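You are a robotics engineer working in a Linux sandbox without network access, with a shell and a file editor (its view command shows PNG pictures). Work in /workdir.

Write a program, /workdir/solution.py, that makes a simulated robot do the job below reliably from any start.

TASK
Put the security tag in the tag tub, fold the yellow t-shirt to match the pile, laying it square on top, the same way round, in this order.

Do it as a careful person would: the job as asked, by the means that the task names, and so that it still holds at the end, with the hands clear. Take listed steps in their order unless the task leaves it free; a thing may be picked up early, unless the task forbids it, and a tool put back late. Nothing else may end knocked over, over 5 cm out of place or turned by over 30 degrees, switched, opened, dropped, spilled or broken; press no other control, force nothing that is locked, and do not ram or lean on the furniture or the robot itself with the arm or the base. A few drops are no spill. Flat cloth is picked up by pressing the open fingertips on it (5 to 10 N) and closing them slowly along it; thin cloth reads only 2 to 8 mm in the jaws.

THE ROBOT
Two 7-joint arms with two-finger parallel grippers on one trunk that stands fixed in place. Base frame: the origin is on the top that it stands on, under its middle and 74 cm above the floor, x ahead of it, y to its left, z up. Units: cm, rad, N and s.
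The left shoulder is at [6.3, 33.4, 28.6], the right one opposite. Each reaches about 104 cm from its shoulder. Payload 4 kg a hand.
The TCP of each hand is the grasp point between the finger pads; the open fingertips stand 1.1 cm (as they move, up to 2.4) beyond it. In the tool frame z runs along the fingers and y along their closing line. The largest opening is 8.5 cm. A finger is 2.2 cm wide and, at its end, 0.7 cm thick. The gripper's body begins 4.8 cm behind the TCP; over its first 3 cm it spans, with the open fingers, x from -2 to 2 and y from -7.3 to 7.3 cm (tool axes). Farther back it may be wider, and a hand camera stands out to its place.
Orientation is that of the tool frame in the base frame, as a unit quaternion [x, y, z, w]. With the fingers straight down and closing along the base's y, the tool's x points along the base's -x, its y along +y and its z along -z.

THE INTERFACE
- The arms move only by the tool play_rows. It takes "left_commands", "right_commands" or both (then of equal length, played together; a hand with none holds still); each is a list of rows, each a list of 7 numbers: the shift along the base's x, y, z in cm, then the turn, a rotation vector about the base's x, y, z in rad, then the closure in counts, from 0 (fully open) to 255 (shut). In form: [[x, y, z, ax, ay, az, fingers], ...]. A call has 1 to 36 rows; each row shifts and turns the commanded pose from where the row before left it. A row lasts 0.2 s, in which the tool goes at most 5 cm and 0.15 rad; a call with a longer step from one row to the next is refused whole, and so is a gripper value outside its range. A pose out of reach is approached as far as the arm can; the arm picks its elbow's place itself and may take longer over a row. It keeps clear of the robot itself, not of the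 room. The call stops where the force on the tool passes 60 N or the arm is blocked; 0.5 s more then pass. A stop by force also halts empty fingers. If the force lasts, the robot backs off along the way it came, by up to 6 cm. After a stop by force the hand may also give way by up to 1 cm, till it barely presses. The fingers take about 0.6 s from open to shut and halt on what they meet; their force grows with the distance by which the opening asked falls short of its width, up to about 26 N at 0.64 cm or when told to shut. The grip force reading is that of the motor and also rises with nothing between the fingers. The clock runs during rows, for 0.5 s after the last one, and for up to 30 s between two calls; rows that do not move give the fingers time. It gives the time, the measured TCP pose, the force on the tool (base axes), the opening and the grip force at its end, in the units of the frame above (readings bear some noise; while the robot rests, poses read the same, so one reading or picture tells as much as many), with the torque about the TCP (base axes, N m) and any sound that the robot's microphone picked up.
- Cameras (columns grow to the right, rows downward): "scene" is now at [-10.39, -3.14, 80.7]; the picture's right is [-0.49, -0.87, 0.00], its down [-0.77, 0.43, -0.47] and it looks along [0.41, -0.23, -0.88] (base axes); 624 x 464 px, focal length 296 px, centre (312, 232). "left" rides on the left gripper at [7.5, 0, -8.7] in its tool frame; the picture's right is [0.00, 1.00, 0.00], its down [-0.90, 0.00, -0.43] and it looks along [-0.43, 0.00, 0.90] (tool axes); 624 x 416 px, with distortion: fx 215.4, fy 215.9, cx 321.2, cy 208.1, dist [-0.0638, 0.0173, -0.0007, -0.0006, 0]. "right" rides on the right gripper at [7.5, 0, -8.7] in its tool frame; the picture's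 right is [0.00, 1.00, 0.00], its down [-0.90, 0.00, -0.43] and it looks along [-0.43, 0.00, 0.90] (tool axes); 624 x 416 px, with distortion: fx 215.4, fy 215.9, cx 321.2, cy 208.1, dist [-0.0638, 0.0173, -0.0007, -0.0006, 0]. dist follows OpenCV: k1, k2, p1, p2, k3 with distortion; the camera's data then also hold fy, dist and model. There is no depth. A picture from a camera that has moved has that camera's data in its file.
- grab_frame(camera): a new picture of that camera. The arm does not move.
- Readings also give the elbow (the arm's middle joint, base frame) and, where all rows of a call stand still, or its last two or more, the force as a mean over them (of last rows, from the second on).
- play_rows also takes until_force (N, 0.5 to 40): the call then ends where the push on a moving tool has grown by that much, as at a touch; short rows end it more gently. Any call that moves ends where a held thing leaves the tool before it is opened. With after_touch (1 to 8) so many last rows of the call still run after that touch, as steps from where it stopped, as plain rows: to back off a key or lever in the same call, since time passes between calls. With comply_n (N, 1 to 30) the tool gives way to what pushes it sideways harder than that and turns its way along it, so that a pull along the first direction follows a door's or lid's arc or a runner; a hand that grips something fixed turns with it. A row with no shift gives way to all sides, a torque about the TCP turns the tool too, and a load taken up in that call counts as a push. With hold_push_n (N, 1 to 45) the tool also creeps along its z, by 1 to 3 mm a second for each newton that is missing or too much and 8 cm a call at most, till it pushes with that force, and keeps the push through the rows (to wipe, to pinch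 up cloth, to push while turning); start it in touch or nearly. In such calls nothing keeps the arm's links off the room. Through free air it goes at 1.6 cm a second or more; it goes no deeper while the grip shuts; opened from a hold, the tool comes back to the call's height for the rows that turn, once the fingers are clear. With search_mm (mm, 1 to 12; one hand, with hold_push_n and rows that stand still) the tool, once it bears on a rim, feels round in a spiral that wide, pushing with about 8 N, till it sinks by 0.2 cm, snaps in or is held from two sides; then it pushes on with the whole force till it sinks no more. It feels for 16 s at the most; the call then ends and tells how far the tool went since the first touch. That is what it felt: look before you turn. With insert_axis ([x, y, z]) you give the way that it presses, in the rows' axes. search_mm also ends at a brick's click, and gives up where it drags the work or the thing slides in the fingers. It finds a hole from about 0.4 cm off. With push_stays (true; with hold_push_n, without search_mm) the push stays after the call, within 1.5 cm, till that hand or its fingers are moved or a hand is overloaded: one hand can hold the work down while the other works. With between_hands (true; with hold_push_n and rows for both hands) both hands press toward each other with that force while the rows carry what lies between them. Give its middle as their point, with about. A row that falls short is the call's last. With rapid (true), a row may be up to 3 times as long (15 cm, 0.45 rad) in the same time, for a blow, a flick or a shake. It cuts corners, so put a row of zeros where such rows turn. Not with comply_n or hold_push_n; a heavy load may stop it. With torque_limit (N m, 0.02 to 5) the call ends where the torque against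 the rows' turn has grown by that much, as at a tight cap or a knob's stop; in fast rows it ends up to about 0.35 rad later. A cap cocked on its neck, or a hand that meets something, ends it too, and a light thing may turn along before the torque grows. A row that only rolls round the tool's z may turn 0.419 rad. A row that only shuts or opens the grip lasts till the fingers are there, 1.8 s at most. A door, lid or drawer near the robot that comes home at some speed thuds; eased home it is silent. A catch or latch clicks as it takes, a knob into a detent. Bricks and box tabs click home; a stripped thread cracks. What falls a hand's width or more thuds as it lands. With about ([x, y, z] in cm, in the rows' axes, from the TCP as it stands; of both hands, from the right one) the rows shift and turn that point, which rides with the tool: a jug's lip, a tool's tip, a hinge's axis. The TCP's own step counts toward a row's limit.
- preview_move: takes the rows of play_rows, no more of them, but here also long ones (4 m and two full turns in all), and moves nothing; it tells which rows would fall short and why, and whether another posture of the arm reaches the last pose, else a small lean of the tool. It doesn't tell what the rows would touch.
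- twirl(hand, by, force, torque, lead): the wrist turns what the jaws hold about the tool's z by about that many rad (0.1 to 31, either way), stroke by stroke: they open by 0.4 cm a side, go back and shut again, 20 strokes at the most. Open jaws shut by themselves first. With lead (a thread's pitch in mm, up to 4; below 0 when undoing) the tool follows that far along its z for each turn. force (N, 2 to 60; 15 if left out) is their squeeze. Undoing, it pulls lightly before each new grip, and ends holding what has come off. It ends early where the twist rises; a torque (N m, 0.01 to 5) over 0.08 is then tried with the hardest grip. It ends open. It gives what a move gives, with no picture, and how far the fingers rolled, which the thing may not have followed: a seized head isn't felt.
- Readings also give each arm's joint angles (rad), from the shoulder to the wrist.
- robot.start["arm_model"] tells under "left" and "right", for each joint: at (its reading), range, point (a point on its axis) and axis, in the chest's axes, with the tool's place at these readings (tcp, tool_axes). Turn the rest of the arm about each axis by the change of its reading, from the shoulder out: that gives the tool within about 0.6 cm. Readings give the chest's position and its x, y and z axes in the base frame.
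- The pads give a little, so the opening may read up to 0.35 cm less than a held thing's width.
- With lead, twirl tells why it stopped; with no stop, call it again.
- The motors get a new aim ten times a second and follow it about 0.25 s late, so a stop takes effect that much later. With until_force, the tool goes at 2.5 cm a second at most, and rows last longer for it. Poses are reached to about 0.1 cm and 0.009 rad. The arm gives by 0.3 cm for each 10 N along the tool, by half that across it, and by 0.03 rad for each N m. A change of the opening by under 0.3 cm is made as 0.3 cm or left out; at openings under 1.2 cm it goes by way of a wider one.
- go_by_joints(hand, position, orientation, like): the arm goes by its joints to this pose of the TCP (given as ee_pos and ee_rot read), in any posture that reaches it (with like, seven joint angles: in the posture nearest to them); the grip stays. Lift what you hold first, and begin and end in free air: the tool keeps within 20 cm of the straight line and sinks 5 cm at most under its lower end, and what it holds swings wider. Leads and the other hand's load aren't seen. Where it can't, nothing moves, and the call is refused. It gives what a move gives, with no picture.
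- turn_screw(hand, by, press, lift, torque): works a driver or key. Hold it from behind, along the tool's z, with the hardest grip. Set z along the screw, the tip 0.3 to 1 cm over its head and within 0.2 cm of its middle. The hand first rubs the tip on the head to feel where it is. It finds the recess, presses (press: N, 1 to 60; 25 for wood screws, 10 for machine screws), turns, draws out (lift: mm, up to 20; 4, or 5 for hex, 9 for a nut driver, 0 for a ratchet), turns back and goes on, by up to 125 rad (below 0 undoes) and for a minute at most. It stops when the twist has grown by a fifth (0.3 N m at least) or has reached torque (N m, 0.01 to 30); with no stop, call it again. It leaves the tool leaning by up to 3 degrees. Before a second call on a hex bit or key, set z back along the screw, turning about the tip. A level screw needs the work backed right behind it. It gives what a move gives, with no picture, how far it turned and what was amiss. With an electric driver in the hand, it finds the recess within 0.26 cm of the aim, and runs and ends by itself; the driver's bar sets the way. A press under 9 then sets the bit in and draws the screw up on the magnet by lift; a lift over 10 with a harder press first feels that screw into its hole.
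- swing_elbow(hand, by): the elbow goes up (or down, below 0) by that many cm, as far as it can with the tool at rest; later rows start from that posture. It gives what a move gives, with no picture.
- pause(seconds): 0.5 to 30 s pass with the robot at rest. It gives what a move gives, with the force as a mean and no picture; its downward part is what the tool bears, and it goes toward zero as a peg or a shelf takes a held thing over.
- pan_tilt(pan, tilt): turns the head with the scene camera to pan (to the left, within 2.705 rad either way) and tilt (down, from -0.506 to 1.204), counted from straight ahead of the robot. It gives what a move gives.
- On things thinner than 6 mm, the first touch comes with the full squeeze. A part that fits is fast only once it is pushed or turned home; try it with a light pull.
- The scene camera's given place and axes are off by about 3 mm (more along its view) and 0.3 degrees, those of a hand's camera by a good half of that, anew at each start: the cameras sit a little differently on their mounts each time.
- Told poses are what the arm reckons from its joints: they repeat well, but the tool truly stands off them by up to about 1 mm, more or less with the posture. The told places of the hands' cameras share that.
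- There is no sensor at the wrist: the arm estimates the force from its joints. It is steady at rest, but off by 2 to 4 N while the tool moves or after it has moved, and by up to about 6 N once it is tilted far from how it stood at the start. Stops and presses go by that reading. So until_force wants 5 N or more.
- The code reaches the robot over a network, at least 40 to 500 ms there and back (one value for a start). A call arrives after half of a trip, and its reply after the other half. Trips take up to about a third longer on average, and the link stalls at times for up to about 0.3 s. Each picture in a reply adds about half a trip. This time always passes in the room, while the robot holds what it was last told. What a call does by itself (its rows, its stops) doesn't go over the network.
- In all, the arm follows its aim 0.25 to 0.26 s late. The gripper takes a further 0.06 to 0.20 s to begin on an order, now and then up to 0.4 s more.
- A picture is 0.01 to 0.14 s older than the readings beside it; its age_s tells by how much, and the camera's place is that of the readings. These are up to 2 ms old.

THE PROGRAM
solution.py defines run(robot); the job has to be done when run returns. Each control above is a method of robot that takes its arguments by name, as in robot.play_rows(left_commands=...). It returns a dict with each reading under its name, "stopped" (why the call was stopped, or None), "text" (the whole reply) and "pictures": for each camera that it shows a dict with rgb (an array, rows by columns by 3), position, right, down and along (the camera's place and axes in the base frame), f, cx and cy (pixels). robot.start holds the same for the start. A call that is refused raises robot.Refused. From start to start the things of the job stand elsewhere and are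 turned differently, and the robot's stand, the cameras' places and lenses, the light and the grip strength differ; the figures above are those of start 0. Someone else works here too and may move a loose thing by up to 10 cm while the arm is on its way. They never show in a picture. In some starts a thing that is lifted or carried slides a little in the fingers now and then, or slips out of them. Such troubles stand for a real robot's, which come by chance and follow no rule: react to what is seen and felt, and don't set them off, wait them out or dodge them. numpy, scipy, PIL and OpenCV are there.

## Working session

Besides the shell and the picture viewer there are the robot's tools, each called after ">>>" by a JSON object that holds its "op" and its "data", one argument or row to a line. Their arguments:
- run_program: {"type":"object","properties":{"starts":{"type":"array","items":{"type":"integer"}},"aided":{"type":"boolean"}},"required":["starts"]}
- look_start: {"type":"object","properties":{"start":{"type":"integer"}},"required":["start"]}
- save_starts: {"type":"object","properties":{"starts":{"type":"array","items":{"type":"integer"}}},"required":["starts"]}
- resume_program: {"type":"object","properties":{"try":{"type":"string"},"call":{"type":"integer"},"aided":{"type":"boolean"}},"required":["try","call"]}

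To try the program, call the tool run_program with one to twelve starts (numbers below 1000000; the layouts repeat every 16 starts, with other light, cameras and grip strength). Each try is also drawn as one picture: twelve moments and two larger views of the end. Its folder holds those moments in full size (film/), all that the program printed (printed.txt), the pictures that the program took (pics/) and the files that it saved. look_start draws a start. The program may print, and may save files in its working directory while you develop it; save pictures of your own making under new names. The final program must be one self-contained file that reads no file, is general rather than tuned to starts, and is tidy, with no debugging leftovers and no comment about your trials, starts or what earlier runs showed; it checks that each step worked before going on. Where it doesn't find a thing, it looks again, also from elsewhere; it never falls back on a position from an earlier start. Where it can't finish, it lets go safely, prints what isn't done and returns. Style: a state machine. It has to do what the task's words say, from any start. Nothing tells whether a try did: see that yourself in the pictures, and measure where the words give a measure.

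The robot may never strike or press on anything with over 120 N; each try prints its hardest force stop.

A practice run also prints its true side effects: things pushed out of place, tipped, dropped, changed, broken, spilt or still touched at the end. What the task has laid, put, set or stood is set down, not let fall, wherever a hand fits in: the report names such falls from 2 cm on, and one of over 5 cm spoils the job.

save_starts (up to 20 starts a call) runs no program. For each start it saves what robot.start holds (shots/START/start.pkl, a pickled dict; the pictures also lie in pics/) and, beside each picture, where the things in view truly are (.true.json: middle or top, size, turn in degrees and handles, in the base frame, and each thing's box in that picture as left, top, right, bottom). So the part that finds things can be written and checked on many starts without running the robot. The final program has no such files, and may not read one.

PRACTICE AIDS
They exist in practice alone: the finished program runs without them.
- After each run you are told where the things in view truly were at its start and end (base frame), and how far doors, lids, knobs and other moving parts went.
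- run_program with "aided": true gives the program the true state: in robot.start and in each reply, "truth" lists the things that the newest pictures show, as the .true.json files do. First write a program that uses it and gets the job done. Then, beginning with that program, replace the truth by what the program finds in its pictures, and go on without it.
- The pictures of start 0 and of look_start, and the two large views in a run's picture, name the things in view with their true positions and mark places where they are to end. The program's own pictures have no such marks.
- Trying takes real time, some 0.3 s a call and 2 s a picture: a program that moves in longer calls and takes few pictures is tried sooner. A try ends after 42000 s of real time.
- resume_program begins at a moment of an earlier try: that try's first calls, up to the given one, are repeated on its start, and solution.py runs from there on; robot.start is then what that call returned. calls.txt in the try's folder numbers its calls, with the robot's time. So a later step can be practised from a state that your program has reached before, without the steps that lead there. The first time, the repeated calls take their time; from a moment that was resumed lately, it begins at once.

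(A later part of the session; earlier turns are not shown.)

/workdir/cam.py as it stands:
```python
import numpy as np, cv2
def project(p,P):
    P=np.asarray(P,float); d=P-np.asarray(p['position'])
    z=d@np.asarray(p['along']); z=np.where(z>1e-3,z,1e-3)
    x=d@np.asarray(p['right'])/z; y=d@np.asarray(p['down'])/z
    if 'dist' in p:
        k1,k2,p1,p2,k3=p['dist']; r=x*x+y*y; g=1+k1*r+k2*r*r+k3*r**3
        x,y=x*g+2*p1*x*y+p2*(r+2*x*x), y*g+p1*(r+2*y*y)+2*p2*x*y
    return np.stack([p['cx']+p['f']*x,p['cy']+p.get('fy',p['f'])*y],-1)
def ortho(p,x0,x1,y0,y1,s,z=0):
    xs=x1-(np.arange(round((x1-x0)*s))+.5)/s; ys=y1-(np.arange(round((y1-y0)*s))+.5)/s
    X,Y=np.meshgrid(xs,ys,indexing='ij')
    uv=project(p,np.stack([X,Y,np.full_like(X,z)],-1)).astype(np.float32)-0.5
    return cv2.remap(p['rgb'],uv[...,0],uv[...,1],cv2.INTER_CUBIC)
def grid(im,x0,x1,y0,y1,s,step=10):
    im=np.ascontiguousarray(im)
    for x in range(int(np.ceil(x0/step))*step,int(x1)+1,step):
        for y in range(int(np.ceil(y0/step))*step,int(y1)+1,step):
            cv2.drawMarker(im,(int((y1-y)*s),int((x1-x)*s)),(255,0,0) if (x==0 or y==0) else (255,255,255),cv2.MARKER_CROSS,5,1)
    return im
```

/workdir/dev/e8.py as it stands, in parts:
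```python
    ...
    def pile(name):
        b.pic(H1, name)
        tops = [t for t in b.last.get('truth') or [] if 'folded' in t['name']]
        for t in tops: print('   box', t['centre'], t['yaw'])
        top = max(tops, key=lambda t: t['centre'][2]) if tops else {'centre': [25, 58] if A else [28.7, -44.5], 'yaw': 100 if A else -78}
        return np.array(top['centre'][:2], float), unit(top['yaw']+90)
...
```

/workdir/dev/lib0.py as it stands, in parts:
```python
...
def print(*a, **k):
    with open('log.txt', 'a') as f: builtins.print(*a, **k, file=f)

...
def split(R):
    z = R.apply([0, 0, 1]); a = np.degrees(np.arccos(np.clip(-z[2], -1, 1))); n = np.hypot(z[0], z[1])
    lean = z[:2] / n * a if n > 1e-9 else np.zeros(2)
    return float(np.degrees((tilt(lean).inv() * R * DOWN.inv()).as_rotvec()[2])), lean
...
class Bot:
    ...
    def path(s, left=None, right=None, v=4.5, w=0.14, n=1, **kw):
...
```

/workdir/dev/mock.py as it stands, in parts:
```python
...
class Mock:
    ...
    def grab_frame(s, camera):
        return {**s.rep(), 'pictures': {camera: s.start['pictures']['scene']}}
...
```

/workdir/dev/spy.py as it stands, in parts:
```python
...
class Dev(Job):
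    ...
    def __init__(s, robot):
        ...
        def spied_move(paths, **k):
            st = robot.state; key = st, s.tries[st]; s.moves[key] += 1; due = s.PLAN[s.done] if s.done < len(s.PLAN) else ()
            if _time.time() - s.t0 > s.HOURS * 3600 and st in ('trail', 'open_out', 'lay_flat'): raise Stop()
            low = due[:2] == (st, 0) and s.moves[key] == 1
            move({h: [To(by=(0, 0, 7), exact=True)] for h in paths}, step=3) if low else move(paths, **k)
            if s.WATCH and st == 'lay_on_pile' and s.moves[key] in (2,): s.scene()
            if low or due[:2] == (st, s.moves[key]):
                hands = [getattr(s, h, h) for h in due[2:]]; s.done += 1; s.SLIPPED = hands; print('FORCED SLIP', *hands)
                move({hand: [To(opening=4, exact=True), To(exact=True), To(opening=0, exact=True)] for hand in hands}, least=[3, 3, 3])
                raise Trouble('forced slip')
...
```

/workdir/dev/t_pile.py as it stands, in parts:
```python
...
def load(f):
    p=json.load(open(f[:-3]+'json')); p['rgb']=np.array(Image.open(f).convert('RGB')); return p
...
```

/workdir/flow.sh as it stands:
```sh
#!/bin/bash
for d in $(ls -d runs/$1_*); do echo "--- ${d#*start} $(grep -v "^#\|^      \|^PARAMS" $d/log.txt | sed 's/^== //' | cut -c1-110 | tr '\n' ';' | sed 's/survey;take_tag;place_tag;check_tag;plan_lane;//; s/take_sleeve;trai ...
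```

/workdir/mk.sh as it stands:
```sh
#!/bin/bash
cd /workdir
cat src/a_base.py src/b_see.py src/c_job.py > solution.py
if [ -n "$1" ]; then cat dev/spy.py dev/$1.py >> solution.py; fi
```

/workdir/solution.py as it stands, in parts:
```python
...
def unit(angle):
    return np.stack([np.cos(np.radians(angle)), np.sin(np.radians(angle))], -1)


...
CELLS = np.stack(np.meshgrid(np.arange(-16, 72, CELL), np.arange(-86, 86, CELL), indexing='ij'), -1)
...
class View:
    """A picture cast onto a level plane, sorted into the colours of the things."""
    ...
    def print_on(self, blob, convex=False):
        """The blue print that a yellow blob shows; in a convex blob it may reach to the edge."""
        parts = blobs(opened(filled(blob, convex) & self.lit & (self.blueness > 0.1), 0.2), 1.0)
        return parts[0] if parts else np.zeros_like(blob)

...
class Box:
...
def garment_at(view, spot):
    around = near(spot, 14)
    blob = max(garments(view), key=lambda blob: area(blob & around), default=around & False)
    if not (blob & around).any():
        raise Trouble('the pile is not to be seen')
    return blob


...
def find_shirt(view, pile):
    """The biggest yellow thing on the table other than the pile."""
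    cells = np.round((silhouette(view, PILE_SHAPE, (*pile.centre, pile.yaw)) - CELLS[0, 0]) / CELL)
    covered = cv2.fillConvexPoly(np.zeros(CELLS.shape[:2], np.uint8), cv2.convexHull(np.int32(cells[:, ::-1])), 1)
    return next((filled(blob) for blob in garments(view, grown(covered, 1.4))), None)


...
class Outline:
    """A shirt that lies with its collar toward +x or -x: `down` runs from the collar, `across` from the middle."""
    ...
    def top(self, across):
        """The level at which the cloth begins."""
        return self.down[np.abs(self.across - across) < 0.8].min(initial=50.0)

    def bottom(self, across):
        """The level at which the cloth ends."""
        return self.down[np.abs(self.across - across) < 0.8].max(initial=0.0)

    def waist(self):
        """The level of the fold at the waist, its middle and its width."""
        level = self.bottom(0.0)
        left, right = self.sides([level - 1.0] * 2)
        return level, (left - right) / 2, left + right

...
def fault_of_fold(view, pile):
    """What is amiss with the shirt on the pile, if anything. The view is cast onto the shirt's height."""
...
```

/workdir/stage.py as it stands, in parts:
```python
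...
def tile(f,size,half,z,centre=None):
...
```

View /workdir/runs/027_start384/film.png

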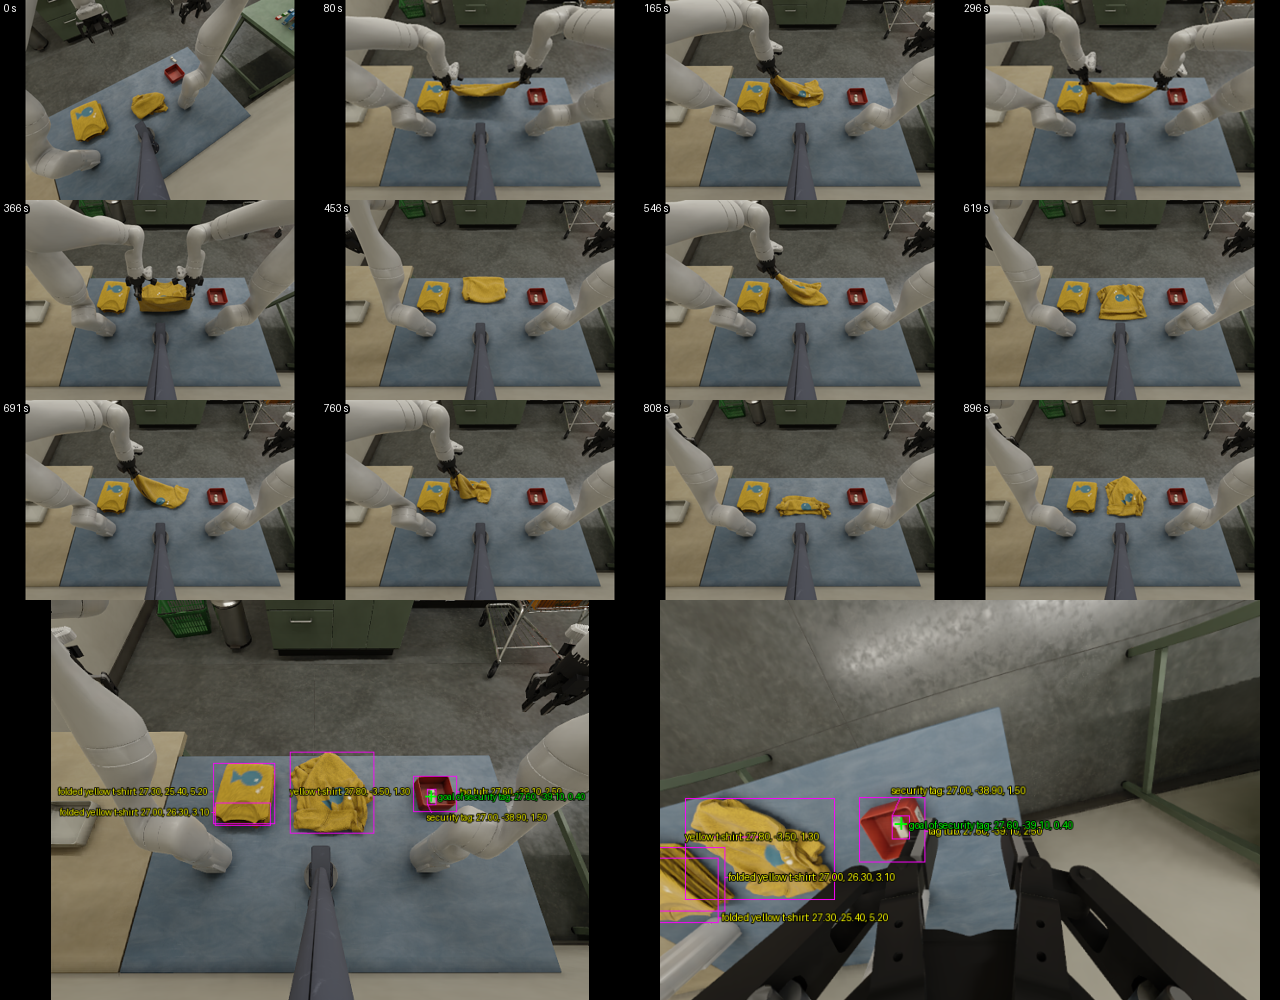

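View /workdir/runs/027_start390/film.png

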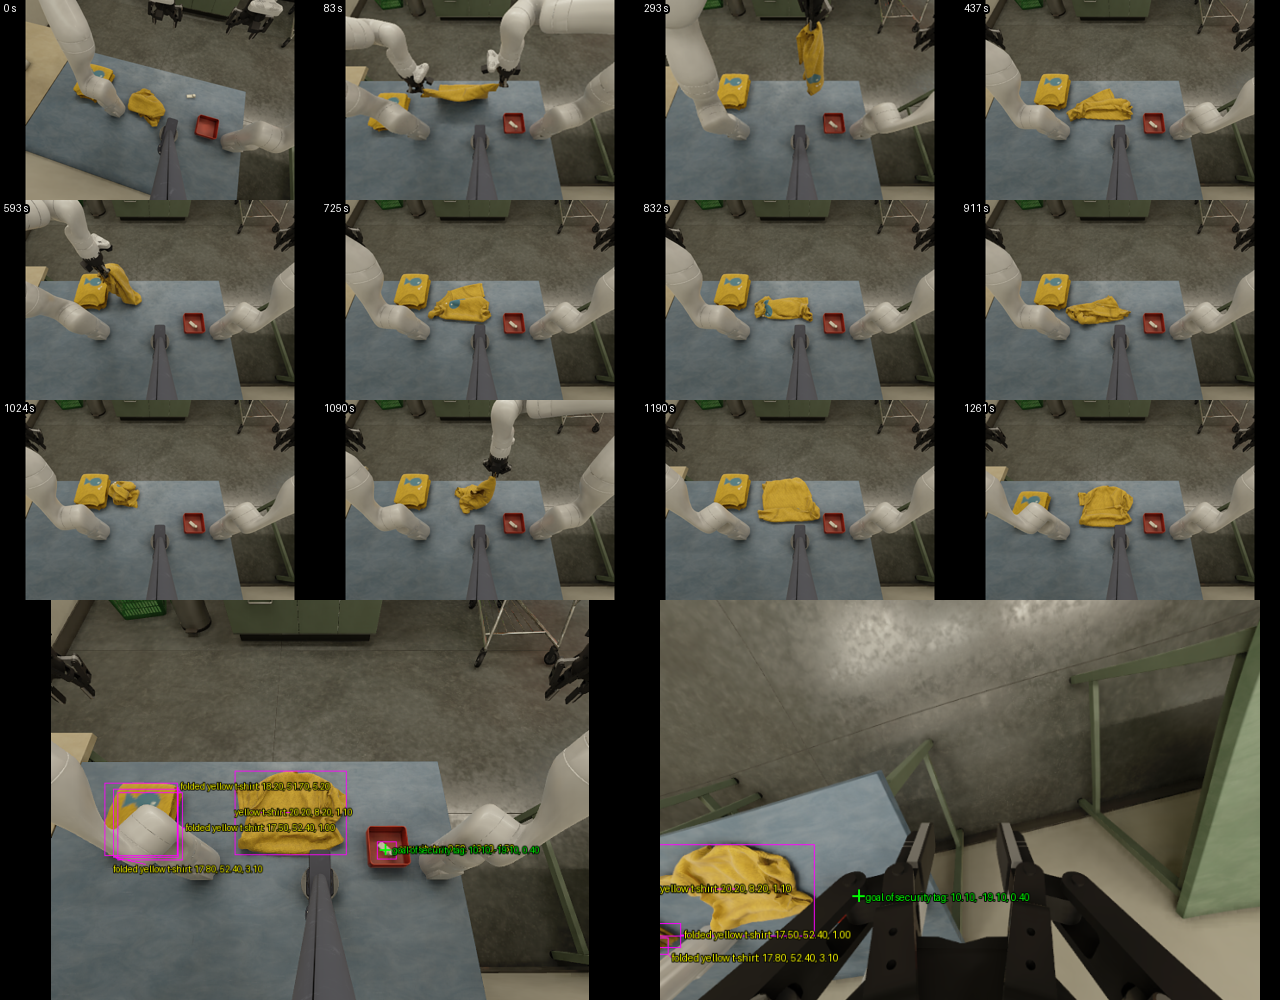

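```bash
cd /workdir; cp solution.py sol_027.py; rm -rf src_027; cp -r src src_027; for s in 384 390; do echo "$s: $(awk '{printf "%s", ($4=="grab_frame")? " G"$1"@"int($2)" " : ($4=="play_rows"? ".":"j")}' runs/027_start$s/calls.txt)"; done; ls -la --time-style=+%H:%M runs/027_*/printed.txt | awk '{print $6,$7}' | tr '\n' ' '; head -3 runs/027_start384/calls.txt; ls runs/025_start365 | head -60 | tr '\n' ' '
```

```text
384: .j G3@7 . G5@9 ... G9@18 ... G13@25 . G15@28 . G17@30 ...... G24@43 . G26@46 ...... G33@66 ........ G42@89 .... G47@107 ... G51@118  G52@118 ........ G61@144  G62@144 ....... G70@164 ........ G79@189  G80@189 ....... G88@210 ........ G97@235  G98@235 ....... G106@256 ... G110@264 ...... G117@280 ........ G126@305  G127@305 ...... G134@323 ........ G143@346 .... G148@366 ... G152@376 ....... G160@400  G161@400 ........ G170@423 .... G175@442 ... G179@452  G180@452 ........ G189@476 ........ G198@503  G199@503 ...... G206@519 ... G210@527 ...... G217@545 ........ G226@571 ........ G235@597 ........ G244@618  G245@619 ....... G253@639 ........j G263@670  G264@670 ....... G272@690 ........ G281@714 ......... G291@738  G292@738 ....... G300@759 ... G304@767 ...... G311@785 ........ G320@808  G321@808 ...... G328@825 ........ G337@849 ........... G349@878 . G351@880 ...... G358@893 .
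390: .j G3@7 . G5@13 ... G9@23 ... G13@31 . G15@38 . G17@41 . G19@44 ...... G26@68 ........ G35@94 .... G40@114 ... G44@126 ....... G52@151  G53@152 . G55@155 .j...... G64@181 ....... G72@197 . G74@200 ................. G92@248 ...... G99@265 ... G103@275 ....... G111@298 ........ G120@325 ......... G130@354 ......... G140@387  G141@388 ....... G149@410 ........ G158@437 ........ G167@464  G168@464 ....... G176@487 ... G180@496 ...... G187@516 ........ G196@543  G197@544 ...... G204@564 ... G208@573 ...... G215@592 ... G219@601 ...... G226@621 ... G230@631 ...... G237@649 ........ G246@675  G247@676 ....... G255@698 ........ G264@725 ......... G274@754 ......... G284@783  G285@784 ....... G293@805 ........ G302@831  G303@831 ....... G311@857 ........ G320@882 ........ G329@910  G330@910 ....... G338@932 ........ G347@957 ......... G357@991  G358@992 ....... G366@1015 ... G370@1024 ...... G377@1043 ........ G386@1070  G387@1071 ...... G394@1089 ........ G403@1117  G404@1117 ...... G411@1136 ........ G420@1162 ........ G429@1189 .......... G440@1222 . G442@1224 ....... G450@1243 ....... G458@1258 .
01:14 runs/027_start380/printed.txt 01:14 runs/027_start381/printed.txt 01:14 runs/027_start382/printed.txt 01:14 runs/027_start383/printed.txt 05:31 runs/027_start384/printed.txt 01:14 runs/027_start385/printed.txt 01:14 runs/027_start386/printed.txt 01:14 runs/027_start387/printed.txt 01:14 runs/027_start388/printed.txt 01:14 runs/027_start389/printed.txt 06:59 runs/027_start390/printed.txt 01:14 runs/027_start391/printed.txt 1 6.0 s play_rows
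2 7.4 s pan_tilt
3 7.5 s grab_frame
calls.txt film.png log.txt p003_survey.pkl p005_take_tag.pkl p009_place_tag.pkl p013_check_tag.pkl p015_plan_lane.pkl p017_plan_lane.pkl p019_take_sleeve.pkl p024_take_other_sleeve.pkl p031_take_corners.pkl p036_lay_flat.pkl p040_take_waist.pkl p046_take_waist.pkl p054_check_halved.pkl p055_take_corners.pkl p063_take_corners.pkl p064_take_sleeve.pkl p069_take_other_sleeve.pkl p073_take_sleeve.pkl p078_take_other_sleeve.pkl p082_take_sleeve.pkl p087_take_other_sleeve.pkl p094_take_corners.pkl p095_take_sleeve.pkl p100_take_other_sleeve.pkl p104_take_sleeve.pkl p109_take_other_sleeve.pkl p113_take_sleeve.pkl p118_take_other_sleeve.pkl p122_take_sleeve.pkl p127_take_other_sleeve.pkl p134_take_corners.pkl p135_take_sleeve.pkl p140_take_other_sleeve.pkl p147_take_corners.pkl p152_lay_flat.pkl p156_take_waist.pkl p164_check_halved.pkl p165_fetch_pile.pkl p167_fetch_pile.pkl p174_fetch_pile.pkl p181_fetch_pile.pkl p183_take_side.pkl p190_lay_on_pile.pkl p198_inspect.pkl p200_inspect.pkl p202_return_pile.pkl p209_return_pile.pkl p216_return_pile.pkl printed.txt solution.py 
```

```bash
cd /workdir; cat > dev/probe.py <<'E'
import pickle
def run(robot):
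    pickle.dump({k: v for k, v in robot.start.items()}, open('start.pkl', 'wb'))
    r = robot.grab_frame(camera='scene')
    pickle.dump({**r['pictures']['scene'], 'truth': r.get('truth')}, open('p000_probe.pkl', 'wb'))
    print([t for t in r.get('truth') or [] if 'shirt' in t['name']])
E
cp dev/probe.py solution.py
```

```text
(no output)
```

>>> {"op": "resume_program", "data": {
  "try": "027_start384",
  "call": 51,
  "aided": true
}}

```text
start 384: the program ran to its end; ended at 118 s after 1 calls; force stops 0; side effects: kid pile was pushed out of place; picture: runs/028_start384/film.png
truly, at the start (base frame, cm): security tag middle [39.6, -46.8, 1.1], turned 13.0 degrees; tag tub top [27.6, -39.1, 0.4], turned 2.0 degrees; yellow t-shirt middle [16.6, -12.3, 2.8], its own corners (two of the hem, then the upper outer ends) [[12.3, -5.8, 0.2], [20.6, -10.8, 0.1], [9.4, -17.2, 0.1], [11.8, -13.2, 3.6]], the middle of its top edge [12.6, -14.2, 2.9], 22% lying open; tag tub middle [27.6, -39.1, 2.5], turned 2.0 degrees
truly, at the end (base frame, cm): security tag middle [27.0, -38.9, 1.5], turned -2.0 degrees; tag tub top [27.6, -39.1, 0.4], turned 2.0 degrees; yellow t-shirt middle [33.9, -1.1, 1.1], its own corners (two of the hem, then the upper outer ends) [[45.2, -17.6, 0.1], [45.9, 13.2, 0.2], [30.9, 17.3, 0.1], [34.4, -18.4, 1.0]], the middle of its top edge [44.2, -0.4, 0.1], 47% lying open; tag tub middle [27.6, -39.1, 2.5], turned 2.0 degrees; folded yellow t-shirt middle [27.4, 31.5, 5.2], turned 83.0 degrees; folded yellow t-shirt middle [27.2, 32.7, 3.1], turned 84.0 degrees; folded yellow t-shirt middle [26.6, 32.4, 1.0], turned 82.0 degrees
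[{'name': 'yellow t-shirt', 'centre': [33.9, -1.1, 1.1], 'corners': [[45.2, -17.6, 0.1], [45.9, 13.2, 0.2], [27.3, 15.9, 0.7], [26.4, -16.1, 0.2]], 'top_z': 4.6, 'own_corners': [[45.2, -17.6, 0.1], [45.9, 13.2, 0.2], [30.9, 17.3, 0.1], [34.4, -18.4, 1.0]], 'lies_open': 0.47, 'neck': [44.2, -0.4, 0.1]}, {'name': 'folded yellow t-shirt', 'centre': [27.4, 31.5, 5.2], 'size': [18.9, 22.9, 2.1], 'yaw': 83.0, 'tilt': 0, 'foot_top_z': [4.2, 6.2]}, {'name': 'folded yellow t-shirt', 'centre': [27.2, 32.7, 3.1], 'size': [18.9, 22.9, 2.1], 'yaw': 84.0, 'tilt': 0, 'foot_top_z': [1.8, 4.3]}, {'name': 'folded yellow t-shirt', 'centre': [26.6, 32.4, 1.0], 'size': [18.9, 22.9, 2.1], 'yaw': 82.0, 'tilt': 0, 'foot_top_z': [-0.2, 2.2]}]
```

```bash
cd /workdir; ./mk.sh; ls runs | tail -2; ls runs/028*/ runs/028*/pics | tr '\n' ' '
```

```text
027_start391
028_start384
runs/028_start384/: calls.txt film film.png p000_probe.pkl pics printed.txt solution.py start.pkl  runs/028_start384/pics: 068_scene.json 068_scene.png 069_scene.json 069_scene.png 
```

```bash
cd /workdir; python - <<'E'
import pickle,numpy as np,cv2,glob
import solution as S
from stage import tile
f='runs/028_start384/p000_probe.pkl'
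p=pickle.load(open(f,'rb')); v=S.View(p,0.5); pile=S.Box(np.array([27.4,31.5]),173,0); m=S.find_shirt(v,pile); o=S.Outline(m,1)
l,mi,w=o.waist(); print(l,mi,w,o.collar,[round(o.bottom(mi+a),1) for a in range(-15,16,3)],[round(o.top(mi+a),1) for a in range(-15,16,3)])
ims=[tile(f,600,26,0.5)]
fl=sorted(glob.glob('runs/028_start384/film/*.png')); print([x.split('/')[-1] for x in fl])
ims+= [cv2.resize(cv2.imread(fl[i])[90:390,150:450],(600,600),interpolation=cv2.INTER_CUBIC) for i in (-3,-2)]
cv2.imwrite('v/m.png',np.hstack(ims))
E
```

```text
21.199999999999918 1.0000000000000142 24.800000000000352 44.59999999999978 [np.float64(18.4), np.float64(19.0), np.float64(20.0), np.float64(20.8), np.float64(21.2), np.float64(21.4), np.float64(21.4), np.float64(21.0), np.float64(19.8), np.float64(19.2), np.float64(18.2)] [np.float64(-0.4), np.float64(-0.8), np.float64(-0.4), np.float64(0.0), np.float64(0.0), np.float64(-0.2), np.float64(0.0), np.float64(-0.4), np.float64(-0.8), np.float64(-0.8), np.float64(6.8)]
['00_0s.png', '01_15s.png', '02_20s.png', '03_31s.png', '04_43s.png', '05_59s.png', '06_66s.png', '07_80s.png', '08_97s.png', '09_113s.png', '10_118s.png', '11_118s.png']
```

View /workdir/v/m.png

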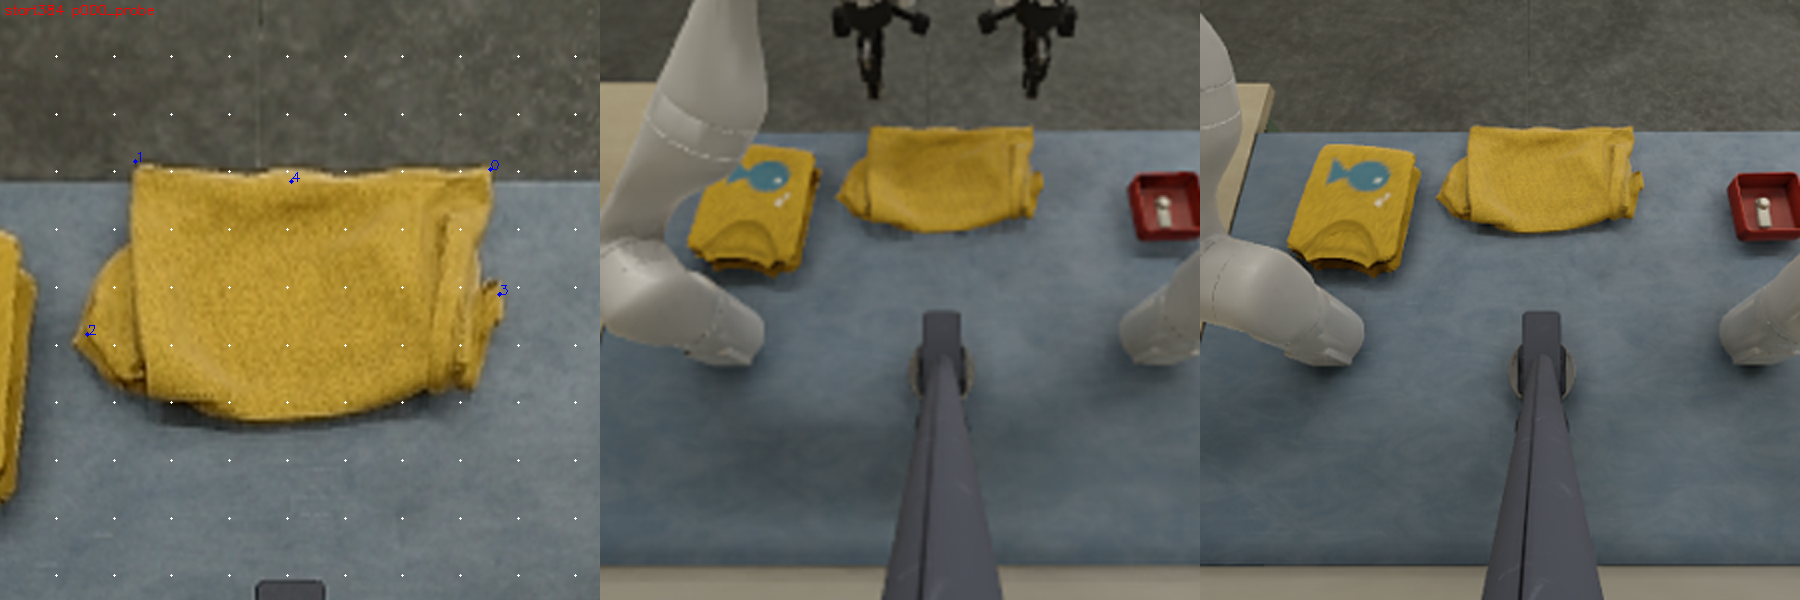

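```bash
cd /workdir; cp dev/probe.py solution.py
```

```text
(no output)
```

>>> {"op": "resume_program", "data": {
  "try": "027_start390",
  "call": 92,
  "aided": true
}}

```text
start 390: the program ran to its end; ended at 249 s after 1 calls; force stops 0; side effects: kid pile was pushed out of place; picture: runs/029_start390/film.png
truly, at the start (base frame, cm): security tag middle [26.7, -7.2, 1.1], turned -71.0 degrees; tag tub top [10.1, -19.1, 0.4], turned 90.0 degrees; yellow t-shirt middle [12.0, 15.5, 2.8], its own corners (two of the hem, then the upper outer ends) [[8.3, 22.3, 0.2], [16.0, 16.7, 0.1], [4.4, 11.2, 0.1], [7.0, 15.0, 3.7]], the middle of its top edge [7.8, 13.9, 2.9], 22% lying open
truly, at the end (base frame, cm): security tag middle [9.5, -19.2, 1.5], turned -135.0 degrees; tag tub top [10.1, -19.1, 0.4], turned 90.0 degrees; yellow t-shirt middle [33.4, 41.1, 7.6], its own corners (two of the hem, then the upper outer ends) [[25.8, 39.8, 6.6], [31.0, 40.0, 7.0], [29.8, 35.2, 6.3], [29.3, 45.6, 7.3]], the middle of its top edge [19.9, 41.4, 6.4], 30% lying open; folded yellow t-shirt middle [30.9, 41.2, 5.2], turned 88.0 degrees; folded yellow t-shirt middle [30.6, 41.8, 3.1], turned 89.0 degrees; folded yellow t-shirt middle [29.5, 41.6, 1.0], turned 87.0 degrees
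[{'name': 'yellow t-shirt', 'centre': [33.4, 41.1, 7.6], 'corners': [[43.0, 49.1, 8.6], [20.9, 50.2, 6.1], [20.4, 33.6, 7.5], [42.7, 32.1, 7.8]], 'top_z': 10.2, 'own_corners': [[25.8, 39.8, 6.6], [31.0, 40.0, 7.0], [29.8, 35.2, 6.3], [29.3, 45.6, 7.3]], 'lies_open': 0.3, 'neck': [19.9, 41.4, 6.4]}, {'name': 'folded yellow t-shirt', 'centre': [30.9, 41.2, 5.2], 'size': [18.9, 22.9, 2.1], 'yaw': 88.0, 'tilt': 0, 'foot_top_z': [4.2, 6.2]}, {'name': 'folded yellow t-shirt', 'centre': [30.6, 41.8, 3.1], 'size': [18.9, 22.9, 2.1], 'yaw': 89.0, 'tilt': 0, 'foot_top_z': [1.8, 4.3]}, {'name': 'folded yellow t-shirt', 'centre': [29.5, 41.6, 1.0], 'size': [18.9, 22.9, 2.1], 'yaw': 87.0, 'tilt': 0, 'foot_top_z': [-0.2, 2.2]}]
```

```bash
cd /workdir; ./mk.sh; ls runs/029*/film runs/029*/pics | tr '\n' ' '
```

```text
runs/029_start390/film: 00_0s.png 01_18s.png 02_38s.png 03_50s.png 04_68s.png 05_94s.png 06_115s.png 07_141s.png 08_172s.png 09_192s.png 10_229s.png 11_249s.png  runs/029_start390/pics: 122_left.json 122_left.png 123_scene.json 123_scene.png 
```

```bash
cd /workdir; python - <<'E'
import pickle,numpy as np,cv2,glob
import solution as S
from stage import tile
from cam import *
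st=pickle.load(open('runs/029_start390/start.pkl','rb')); p=st['pictures']['left']
pickle.dump({**p,'truth':st.get('truth')},open('runs/029_start390/p001_inspect.pkl','wb'))
ims=[tile('runs/029_start390/p001_inspect.pkl',500,18,8.3,np.array([30.9,41.2]))]
ims.append(cv2.resize(p['rgb'][80:240,240:400,::-1],(500,500),interpolation=cv2.INTER_CUBIC))
fl=sorted(glob.glob('runs/029_start390/film/*.png'))
ims+= [cv2.resize(cv2.imread(fl[i])[130:380,140:390],(500,500),interpolation=cv2.INTER_CUBIC) for i in (7,8,9,10)]
cv2.imwrite('v/m.png',np.vstack([np.hstack(ims[:3]),np.hstack(ims[3:])]))
v=S.View(p,8.3); pile=S.Box(np.array([30.6,41.5]),178,0); blob=S.garment_at(v,pile.centre); ax=S.unit(pile.yaw+np.array([0,90])).T; B=(S.CELLS[blob]-pile.centre)@ax; print(B.min(0),B.max(0),v.eye, S.fault_of_fold(v,pile))
E
```

```text
[-14.89663376  -8.2860619 ] [10.56467213  9.90285116] [46.28 45.57 49.76] it sticks out by 3.4 cm
```

View /workdir/v/m.png

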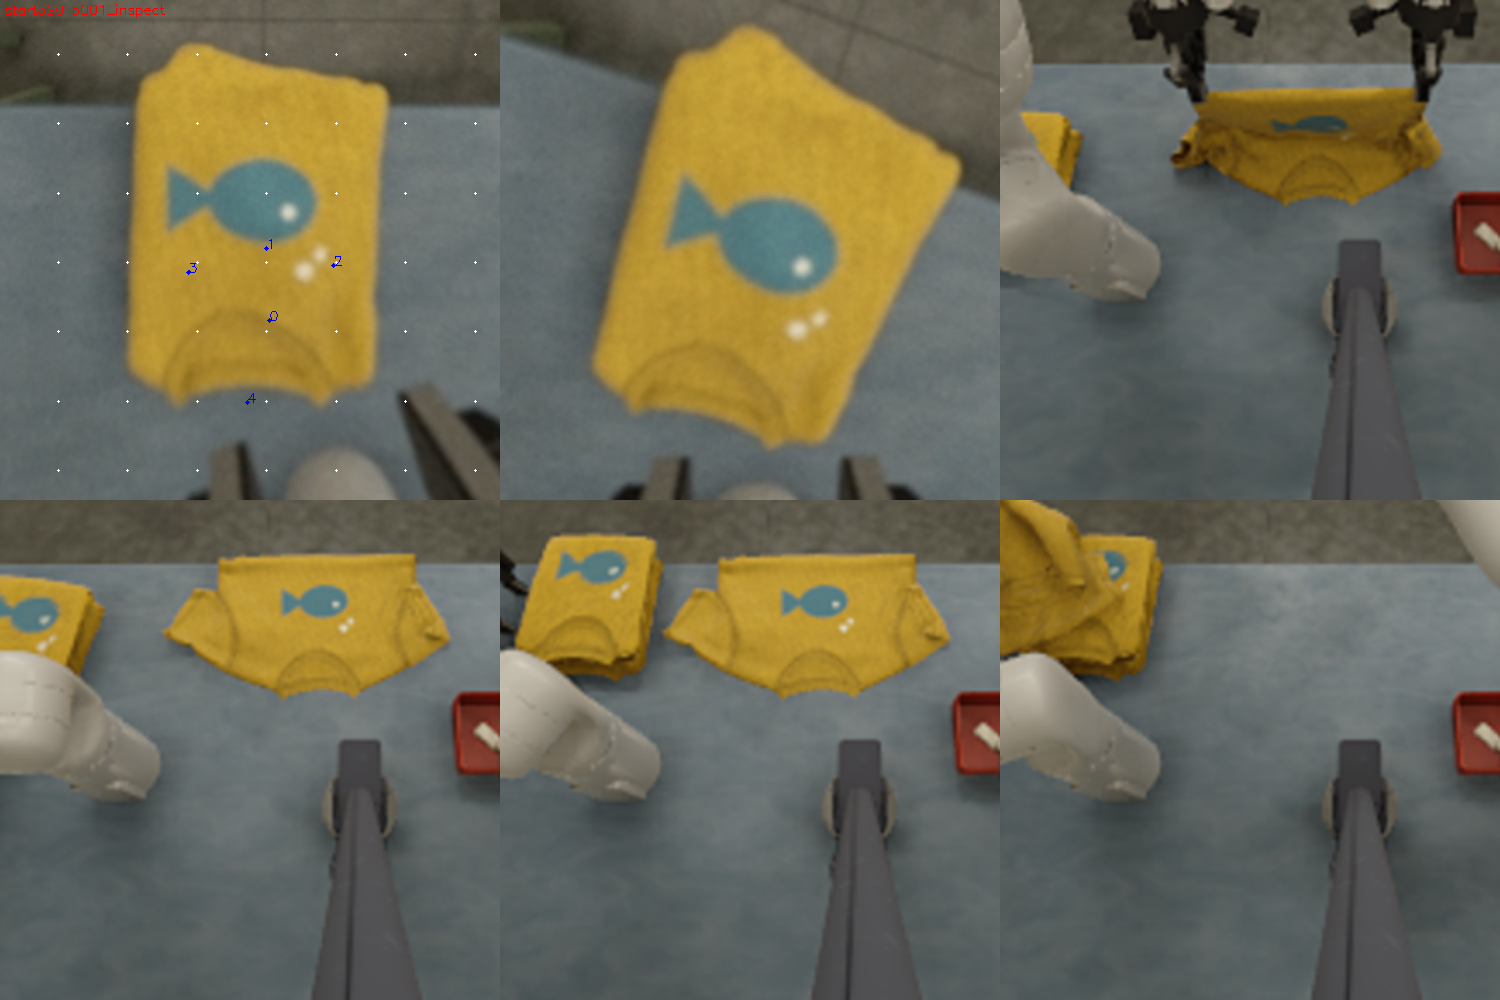

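```bash
cd /workdir; cat > dev/t_len.py <<'E'
import sys,glob,pickle; sys.path.insert(0,'/workdir')
from solution import *
def V(f,h=0.5):
    p=dict(pickle.load(open(f,'rb'))); p['position']=np.array(p['position'])+[*p.get('shift',(0,0)),0]; return p,View(p,h)
for run in sys.argv[1:]:
  for d in sorted(glob.glob(f'/workdir/runs/{run}_*')):
    last=None
    for f in sorted(glob.glob(d+'/p*.pkl')):
        if f.endswith('take_waist.pkl'): last=f
        if f.endswith('check_halved.pkl') and last:
            p,v=V(last); pile=Box(*p['pile'],0); col=np.sign(unit(pile.yaw)[0]); o=Outline(find_shirt(v,pile),-col); l,mi,w=o.waist()
            T=[t for t in p['truth'] if 'own_corners' in t][0]; hem=[o.collar+col*c[0] for c in T['own_corners'][:2]]; nk=o.collar+col*T['neck'][0]
            b=[o.bottom(mi+k*12.5) for k in (1,-1)]; t=[o.top(mi+k*13.5) for k in (1,-1)]
            p2,v2=V(f); o2=Outline(find_shirt(v2,pile),col); L,m2,w2=o2.waist(); mk=v2.print_on(find_shirt(v2,pile))
            print(d[-3:],'A' if col<0 else 'B',f"L {L:.1f} sides {o2.bottom(m2+10):.1f} {o2.bottom(m2-10):.1f} | lev {l:.1f} b {b[0]:.1f} {b[1]:.1f} t {t[0]:.1f} {t[1]:.1f} toplen {np.mean(b)-np.mean(t):.1f} sum {L+np.mean(b)-np.mean(t):.1f} | hem {hem[0]:.1f} {hem[1]:.1f} neck {nk:.1f} topz {T['top_z']}"); last=None
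E
python dev/t_len.py 022 024 025 2>/dev/null | sort -k2,2 -k4,4n
```

```text
365 A L 20.8 sides 19.4 22.2 | lev 22.2 b 21.4 21.0 t 0.6 0.8 toplen 20.5 sum 41.3 | hem 0.7 0.4 neck 0.5 topz 4.0
360 A L 21.0 sides 21.4 20.8 | lev 18.8 b 17.8 18.4 t 1.4 1.4 toplen 16.7 sum 37.7 | hem 0.3 -0.2 neck -0.5 topz 3.6
325 A L 22.0 sides 22.4 22.0 | lev 21.0 b 20.6 20.8 t -0.2 0.0 toplen 20.8 sum 42.8 | hem -0.2 -0.2 neck 0.3 topz 3.6
346 A L 22.0 sides 22.0 21.6 | lev 20.4 b 19.0 18.4 t 0.2 -0.8 toplen 19.0 sum 41.0 | hem 2.0 0.1 neck 0.5 topz 4.6
352 A L 22.0 sides 22.2 22.2 | lev 22.4 b 21.8 22.2 t 0.0 1.4 toplen 21.3 sum 43.3 | hem 1.7 0.9 neck 1.6 topz 3.4
351 A L 22.2 sides 22.8 22.0 | lev 21.0 b 20.0 20.2 t -0.8 -0.8 toplen 20.9 sum 43.1 | hem -0.3 -0.7 neck -0.1 topz 4.2
333 A L 22.4 sides 22.6 22.4 | lev 20.6 b 19.8 19.8 t 0.0 -0.4 toplen 20.0 sum 42.4 | hem 1.8 0.9 neck -0.0 topz 3.5
353 A L 22.4 sides 22.6 22.6 | lev 21.6 b 20.2 20.6 t 1.0 1.2 toplen 19.3 sum 41.7 | hem 1.1 0.8 neck 0.6 topz 4.2
362 A L 22.4 sides 22.6 22.2 | lev 21.4 b 20.8 20.8 t -0.6 0.4 toplen 20.9 sum 43.3 | hem 0.5 -0.6 neck 1.3 topz 3.7
367 A L 22.4 sides 22.8 22.2 | lev 21.2 b 20.8 20.8 t -0.8 0.0 toplen 21.2 sum 43.6 | hem 0.3 -0.7 neck 0.3 topz 3.4
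357 A L 22.6 sides 23.2 22.2 | lev 19.2 b 18.2 18.0 t 0.8 1.0 toplen 17.2 sum 39.8 | hem 0.7 0.2 neck 0.2 topz 4.0
358 A L 22.6 sides 22.8 22.6 | lev 18.6 b 18.2 17.6 t 2.0 1.6 toplen 16.1 sum 38.7 | hem 0.3 0.7 neck 2.7 topz 3.6
365 A L 22.6 sides 22.6 22.0 | lev 21.4 b 21.2 20.8 t 0.2 -0.2 toplen 21.0 sum 43.6 | hem 0.1 0.9 neck 0.8 topz 2.5
335 A L 22.8 sides 23.2 22.6 | lev 21.2 b 20.6 20.6 t -0.2 0.8 toplen 20.3 sum 43.1 | hem 0.9 -0.0 neck 1.4 topz 3.3
346 A L 23.4 sides 23.2 23.4 | lev 19.8 b 18.6 19.4 t 1.8 1.2 toplen 17.5 sum 40.9 | hem 1.8 2.1 neck 2.8 topz 4.0
320 A L 23.8 sides 24.2 23.8 | lev 19.8 b 19.0 19.4 t 0.2 0.0 toplen 19.1 sum 42.9 | hem 1.8 0.2 neck 2.4 topz 3.2
333 A L 23.8 sides 23.6 23.2 | lev 20.6 b 19.4 20.2 t -0.2 -0.6 toplen 20.2 sum 44.0 | hem -0.7 -0.6 neck -0.0 topz 3.0
342 A L 24.0 sides 24.0 23.6 | lev 20.4 b 18.6 19.4 t -0.4 -0.2 toplen 19.3 sum 43.3 | hem 1.1 2.6 neck 2.8 topz 4.3
351 A L 25.0 sides 25.2 25.0 | lev 19.6 b 18.8 19.2 t -0.4 0.2 toplen 19.1 sum 44.1 | hem 1.2 0.5 neck 3.5 topz 3.4
351 A L 25.7 sides 25.5 25.3 | lev 19.2 b 18.2 18.4 t 0.0 0.4 toplen 18.1 sum 43.8 | hem 1.1 -0.1 neck 0.7 topz 3.5
323 B L 19.6 sides 24.6 23.4 | lev 14.8 b 15.2 13.8 t 2.0 2.2 toplen 12.4 sum 32.0 | hem 7.9 5.7 neck 10.3 topz 6.2
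345 B L 20.8 sides 20.4 21.0 | lev 21.4 b 21.0 20.8 t 2.8 2.2 toplen 18.4 sum 39.2 | hem 3.7 4.0 neck 0.7 topz 3.2
329 B L 21.0 sides 21.0 21.0 | lev 20.6 b 20.6 20.2 t 1.2 1.4 toplen 19.1 sum 40.1 | hem 2.5 2.6 neck 1.1 topz 2.7
340 B L 21.6 sides 21.4 21.6 | lev 21.6 b 21.2 21.0 t 3.0 3.4 toplen 17.9 sum 39.5 | hem 3.6 3.3 neck 0.4 topz 3.3
345 B L 21.6 sides 20.8 21.8 | lev 21.4 b 21.0 20.8 t 1.2 1.2 toplen 19.7 sum 41.3 | hem 1.8 1.4 neck 0.8 topz 3.0
324 B L 21.8 sides 21.8 21.8 | lev 22.0 b 21.6 22.0 t -0.6 0.6 toplen 21.8 sum 43.6 | hem 0.3 1.4 neck 1.5 topz 3.4
354 B L 21.8 sides 21.8 21.6 | lev 21.6 b 21.4 21.0 t 0.2 -0.2 toplen 21.2 sum 43.0 | hem 0.6 -0.2 neck 0.7 topz 3.0
331 B L 22.0 sides 21.4 22.0 | lev 21.6 b 21.4 21.0 t 2.8 3.0 toplen 18.3 sum 40.3 | hem 3.8 4.3 neck 1.1 topz 4.3
355 B L 22.1 sides 21.7 21.9 | lev 23.2 b 22.6 22.6 t 0.6 2.6 toplen 21.0 sum 43.1 | hem 1.8 4.0 neck 1.7 topz 3.3
363 B L 22.2 sides 21.8 21.8 | lev 22.4 b 22.2 22.0 t 0.4 0.0 toplen 21.9 sum 44.1 | hem 1.3 0.5 neck 1.7 topz 3.2
366 B L 22.2 sides 21.4 22.0 | lev 22.2 b 21.6 22.0 t 0.4 1.0 toplen 21.1 sum 43.3 | hem 0.4 2.1 neck 1.9 topz 3.3
334 B L 22.4 sides 22.0 22.2 | lev 21.6 b 21.2 21.0 t 2.4 3.0 toplen 18.4 sum 40.8 | hem 2.3 4.3 neck 0.6 topz 3.5
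```

```bash
cd /workdir; ./flow.sh 024 620 | sed 's/take_sleeve;trail;take_other_sleeve;change_ends/[STX]/g; s/trail;take_other_sleeve;change_ends/[TX]/g; s/fetch_pile;take_side/FS/g; s/FORCED SLIP/SLIP/g'; ./flow.sh 022 480 | grep -i "FF\|neatly\|does not" | sed 's/take_sleeve;trail;take_other_sleeve;change_ends/[STX]/g; s/trail;take_other_sleeve;change_ends/[TX]/g; s/fetch_pile;take_side/FS/g; s/FORCED SLIP/SLIP/g'
```

```text
--- 336 take_sleeve;trail;SLIP left;regather;[STX];[STX];[STX];[STX];[STO];C;[STX];[STO];C;[STX];[STO];C;open_out;open_out: stopped in row 4 (right hand): the force on the tool changed by as much as was asked; the commanded ;regather;[TO];C;open_out;STOPPED;
--- 337 [STX];take_sleeve;take_sleeve: the shirt is not to be seen;take_sleeve;take_sleeve: the shirt is not to be seen;take_sleeve;take_sleeve: the shirt is not to be seen;take_sleeve;take_sleeve: the shirt is not to be seen;take_sleeve;take_sleeve: the shirt is not to be seen;take_sleeve;take_sleeve: the shirt is not to be seen;take_sleeve;take_sleeve: the shirt is not to be seen;take_sleeve;take_sleeve: the shirt is not to be seen;take_sleeve;take_sleeve: the shirt is not to be seen;take_sleeve;take_sleeve: the shirt is not to be seen;take_sleeve;take_sleeve: the shirt is not 
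--- 338 survey;take_tag;take_sleeve;trail;SLIP right;regather;take_sleeve;take_sleeve;take_sleeve;take_sleeve;take_sleeve;take_sleeve;take_sleeve;take_sleeve;take_sleeve;take_sleeve;take_sleeve;take_sleeve;take_sleeve;take_sleeve;take_sleeve;take_sleeve;take_sleeve;take_sleeve;take_sleeve;take_sleeve: no success in 20 tries;return_pile;finish;Not done: the shirt does not lie neatly folded on the pile.;
--- 339 [STO];C;lay_flat;SLIP right;regather;going by the joints, since a hand stopped 43.1 cm short;[TO];C;[STO];C;[STO];C;[STO];C;open_out;open_out: stopped in row 3 (right hand): the force on the tool changed by as much as was asked; the commanded ;regather;[TO];C;[STO];C;[STX];[STO];C;lay_flat;STOPPED;
--- 340 [STO];C;lay_flat;SLIP left right;regather;going by the joints, since a hand stopped 40.4 cm short;[STO];C;open_out;open_out: stopped in row 2 (left hand): the force on the tool changed by as much as was asked; the commanded p;regather;[TO];C;lay_flat;take_waist;halve;FF;C;open_out;C;lay_flat;take_waist;the hem does not lie on the collar;C;open_out;open_out: stopped in row 5 (left hand): the force on the tool changed by as much as was asked; the commanded p;regather;[TX];[STO];C;[STX];take_sleeve;trail;STOPPED;
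--- 342 [STX];[STO];SLIP left;regather;[TO];C;[STO];C;lay_flat;take_waist;lay_halved;SLIP right;regather;[TO];C;open_out;open_out: stopped in row 2 (right hand): the force on the tool changed by as much as was asked; the commanded ;regather;[TO];C;open_out;C;open_out;open_out: stopped in row 2 (right hand): the force on the tool changed by as much as was asked; the commanded ;regather;[TO];C;lay_flat;take_waist;halve;FS;lay_on_pile;inspect;return_pile;finish;
--- 343 [STO];C;lay_flat;SLIP left;put_back;C;lay_flat;SLIP right;regather;[TO];C;open_out;open_out: stopped in row 2 (right hand): the force on the tool changed by as much as was asked; the commanded ;regather;[TO];C;lay_flat;take_waist;the hem does not lie on the collar;C;open_out;open_out: stopped in row 3 (left hand): the force on the tool changed by as much as was asked; the commanded p;regather;[TO];C;[STX];[STX];[STX];[STO];C;take_sleeve;trail;STOPPED;
--- 344 take_sleeve;trail;SLIP left;regather;take_sleeve;trail;going on from where the hands are, since the controller broke the call off; the robot may have moved;take_other_sleeve;change_ends;[STO];C;[STO];C;open_out;open_out: stopped in row 2 (right hand): the force on the tool changed by as much as was asked; the commanded ;regather;going by the joints, since stopped in row 7 (right hand): the held thing left the tool; the commanded pose is ;trail;trail: the shirt slipped;regather;take_off;CRASH Traceback (most recent call last):;  File "solution.py", line 1497, in spied;    try: job.run();  File "solution.py"
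--- 345 [STO];C;lay_flat;take_waist;FF;C;open_out;C;[STX];[STO];C;lay_flat;take_waist;halve;FS;lay_on_pile;SLIP left;regather;[TX];[STX];[STX];[STO];C;lay_flat;take_waist;halve;FS;lay_on_pile;inspect;return_pile;finish;
--- 346 [STX];[STO];C;[STO];C;lay_flat;take_waist;halve;FF;C;open_out;C;lay_flat;take_waist;halve;FS;lay_on_pile;SLIP left;regather;[TX];[STX];[STO];C;take_sleeve;trail;STOPPED;
--- 347 [STO];SLIP left right;regather;[STX];[STX];[STO];C;[STO];C;open_out;open_out: stopped in row 2 (left hand): the force on the tool changed by as much as was asked; the commanded p;regather;[TO];C;[STX];[STX];[STO];C;lay_flat;SLIP left;regather;[TO];C;open_out;open_out: stopped in row 2 (left hand): the force on the tool changed by as much as was asked; the commanded p;regather;trail;STOPPED;
--- 351 [STO];C;lay_flat;take_waist;halve;the shirt is not neatly halved;C;open_out;open_out: stopped in row 4 (left hand): the force on the tool changed by as much as was asked; the commanded p;regather;[TO];C;lay_flat;take_waist;halve;the shirt is not neatly halved;C;open_out;C;lay_flat;take_waist;halve;FS;lay_on_pile;inspect;FORCED FAIL;take_off;[TX];[STX];take_sleeve;trail;STOPPED;
--- 323 take_sleeve;take_other_sleeve;spread;take_hem;lay_flat;SLIP left;regather;drag_out;take_sleeve;take_other_sleeve;spread;take_hem;lay_flat;take_waist;the hem does not lie on the collar;take_sleeve;drag_out;take_sleeve;take_other_sleeve;spread;take_hem;the hem does not lie ahead;take_sleeve;drag_out;take_sleeve;drag_out;take_sleeve;take_other_sleeve;spread;take_hem;lay_flat;take_waist;take_waist;take_waist;halve;FS;lay_on_pile;inspect;the fold is not ne
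--- 324 take_sleeve;take_other_sleeve;spread;take_hem;lay_flat;take_waist;halve;FS;lay_on_pile;SLIP right;regather;drag_out;take_sleeve;take_other_sleeve;spread;take_hem;the hem does not lie ahead;take_sleeve;drag_out;take_sleeve;drag_out;take_sleeve;take_other_sleeve;spread;take_hem;lay_flat;take_waist;take_waist: stopped in row 3 (right hand): the force on the tool passed its limit at 60 N (the readings are fr;regather;drag_out;drag_out: the shirt slipped;r
--- 325 take_sleeve;take_other_sleeve;spread;take_hem;lay_flat;SLIP right;regather;drag_out;take_sleeve;take_other_sleeve;spread;take_hem;the hem does not lie ahead;take_sleeve;drag_out;take_sleeve;drag_out;take_sleeve;take_other_sleeve;spread;take_hem;lay_flat;take_waist;halve;FS;lay_on_pile;inspect;return_pile;finish;
--- 331 take_sleeve;take_other_sleeve;spread;take_hem;lay_flat;take_waist;halve;FS;lay_on_pile;inspect;FORCED FAIL;take_off;drag_out;take_sleeve;take_other_sleeve;spread;take_hem;the hem does not lie ahead;take_sleeve;drag_out;take_sleeve;drag_out;take_sleeve;take_other_sleeve;spread;take_hem;the hem does not lie ahead;take_sleeve;drag_out;take_sleeve;drag_out;take_sleeve: no success in 7 tries;return_pile;return_pile: the pile is not clearly to be seen;return_pile;
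--- 334 take_sleeve;take_other_sleeve;spread;take_hem;lay_flat;take_waist;halve;FORCED FAIL;take_sleeve;drag_out;take_sleeve;take_other_sleeve;spread;take_hem;lay_flat;take_waist;the hem does not lie on the collar;take_sleeve;drag_out;take_sleeve;take_other_sleeve;spread;take_hem;the hem does not lie ahead;take_sleeve;drag_out;take_sleeve;drag_out;take_sleeve: no success in 7 tries;return_pile;finish;Not done: the shirt does not lie neatly folded on the pile.;
--- 335 take_sleeve;take_other_sleeve;spread;take_hem;lay_flat;take_waist;halve;FS;lay_on_pile;inspect;FORCED FAIL;take_off;drag_out;take_sleeve;take_other_sleeve;going by the joints, since a hand stopped 2.8 cm short;take_other_sleeve: a hand stopped 11.9 cm short;regather;drag_out;take_sleeve;take_other_sleeve;going by the joints, since a hand stopped 6.0 cm short;take_other_sleeve: it found no way there; nothing moved;regather;drag_out;take_sleeve;take_other_slee
```

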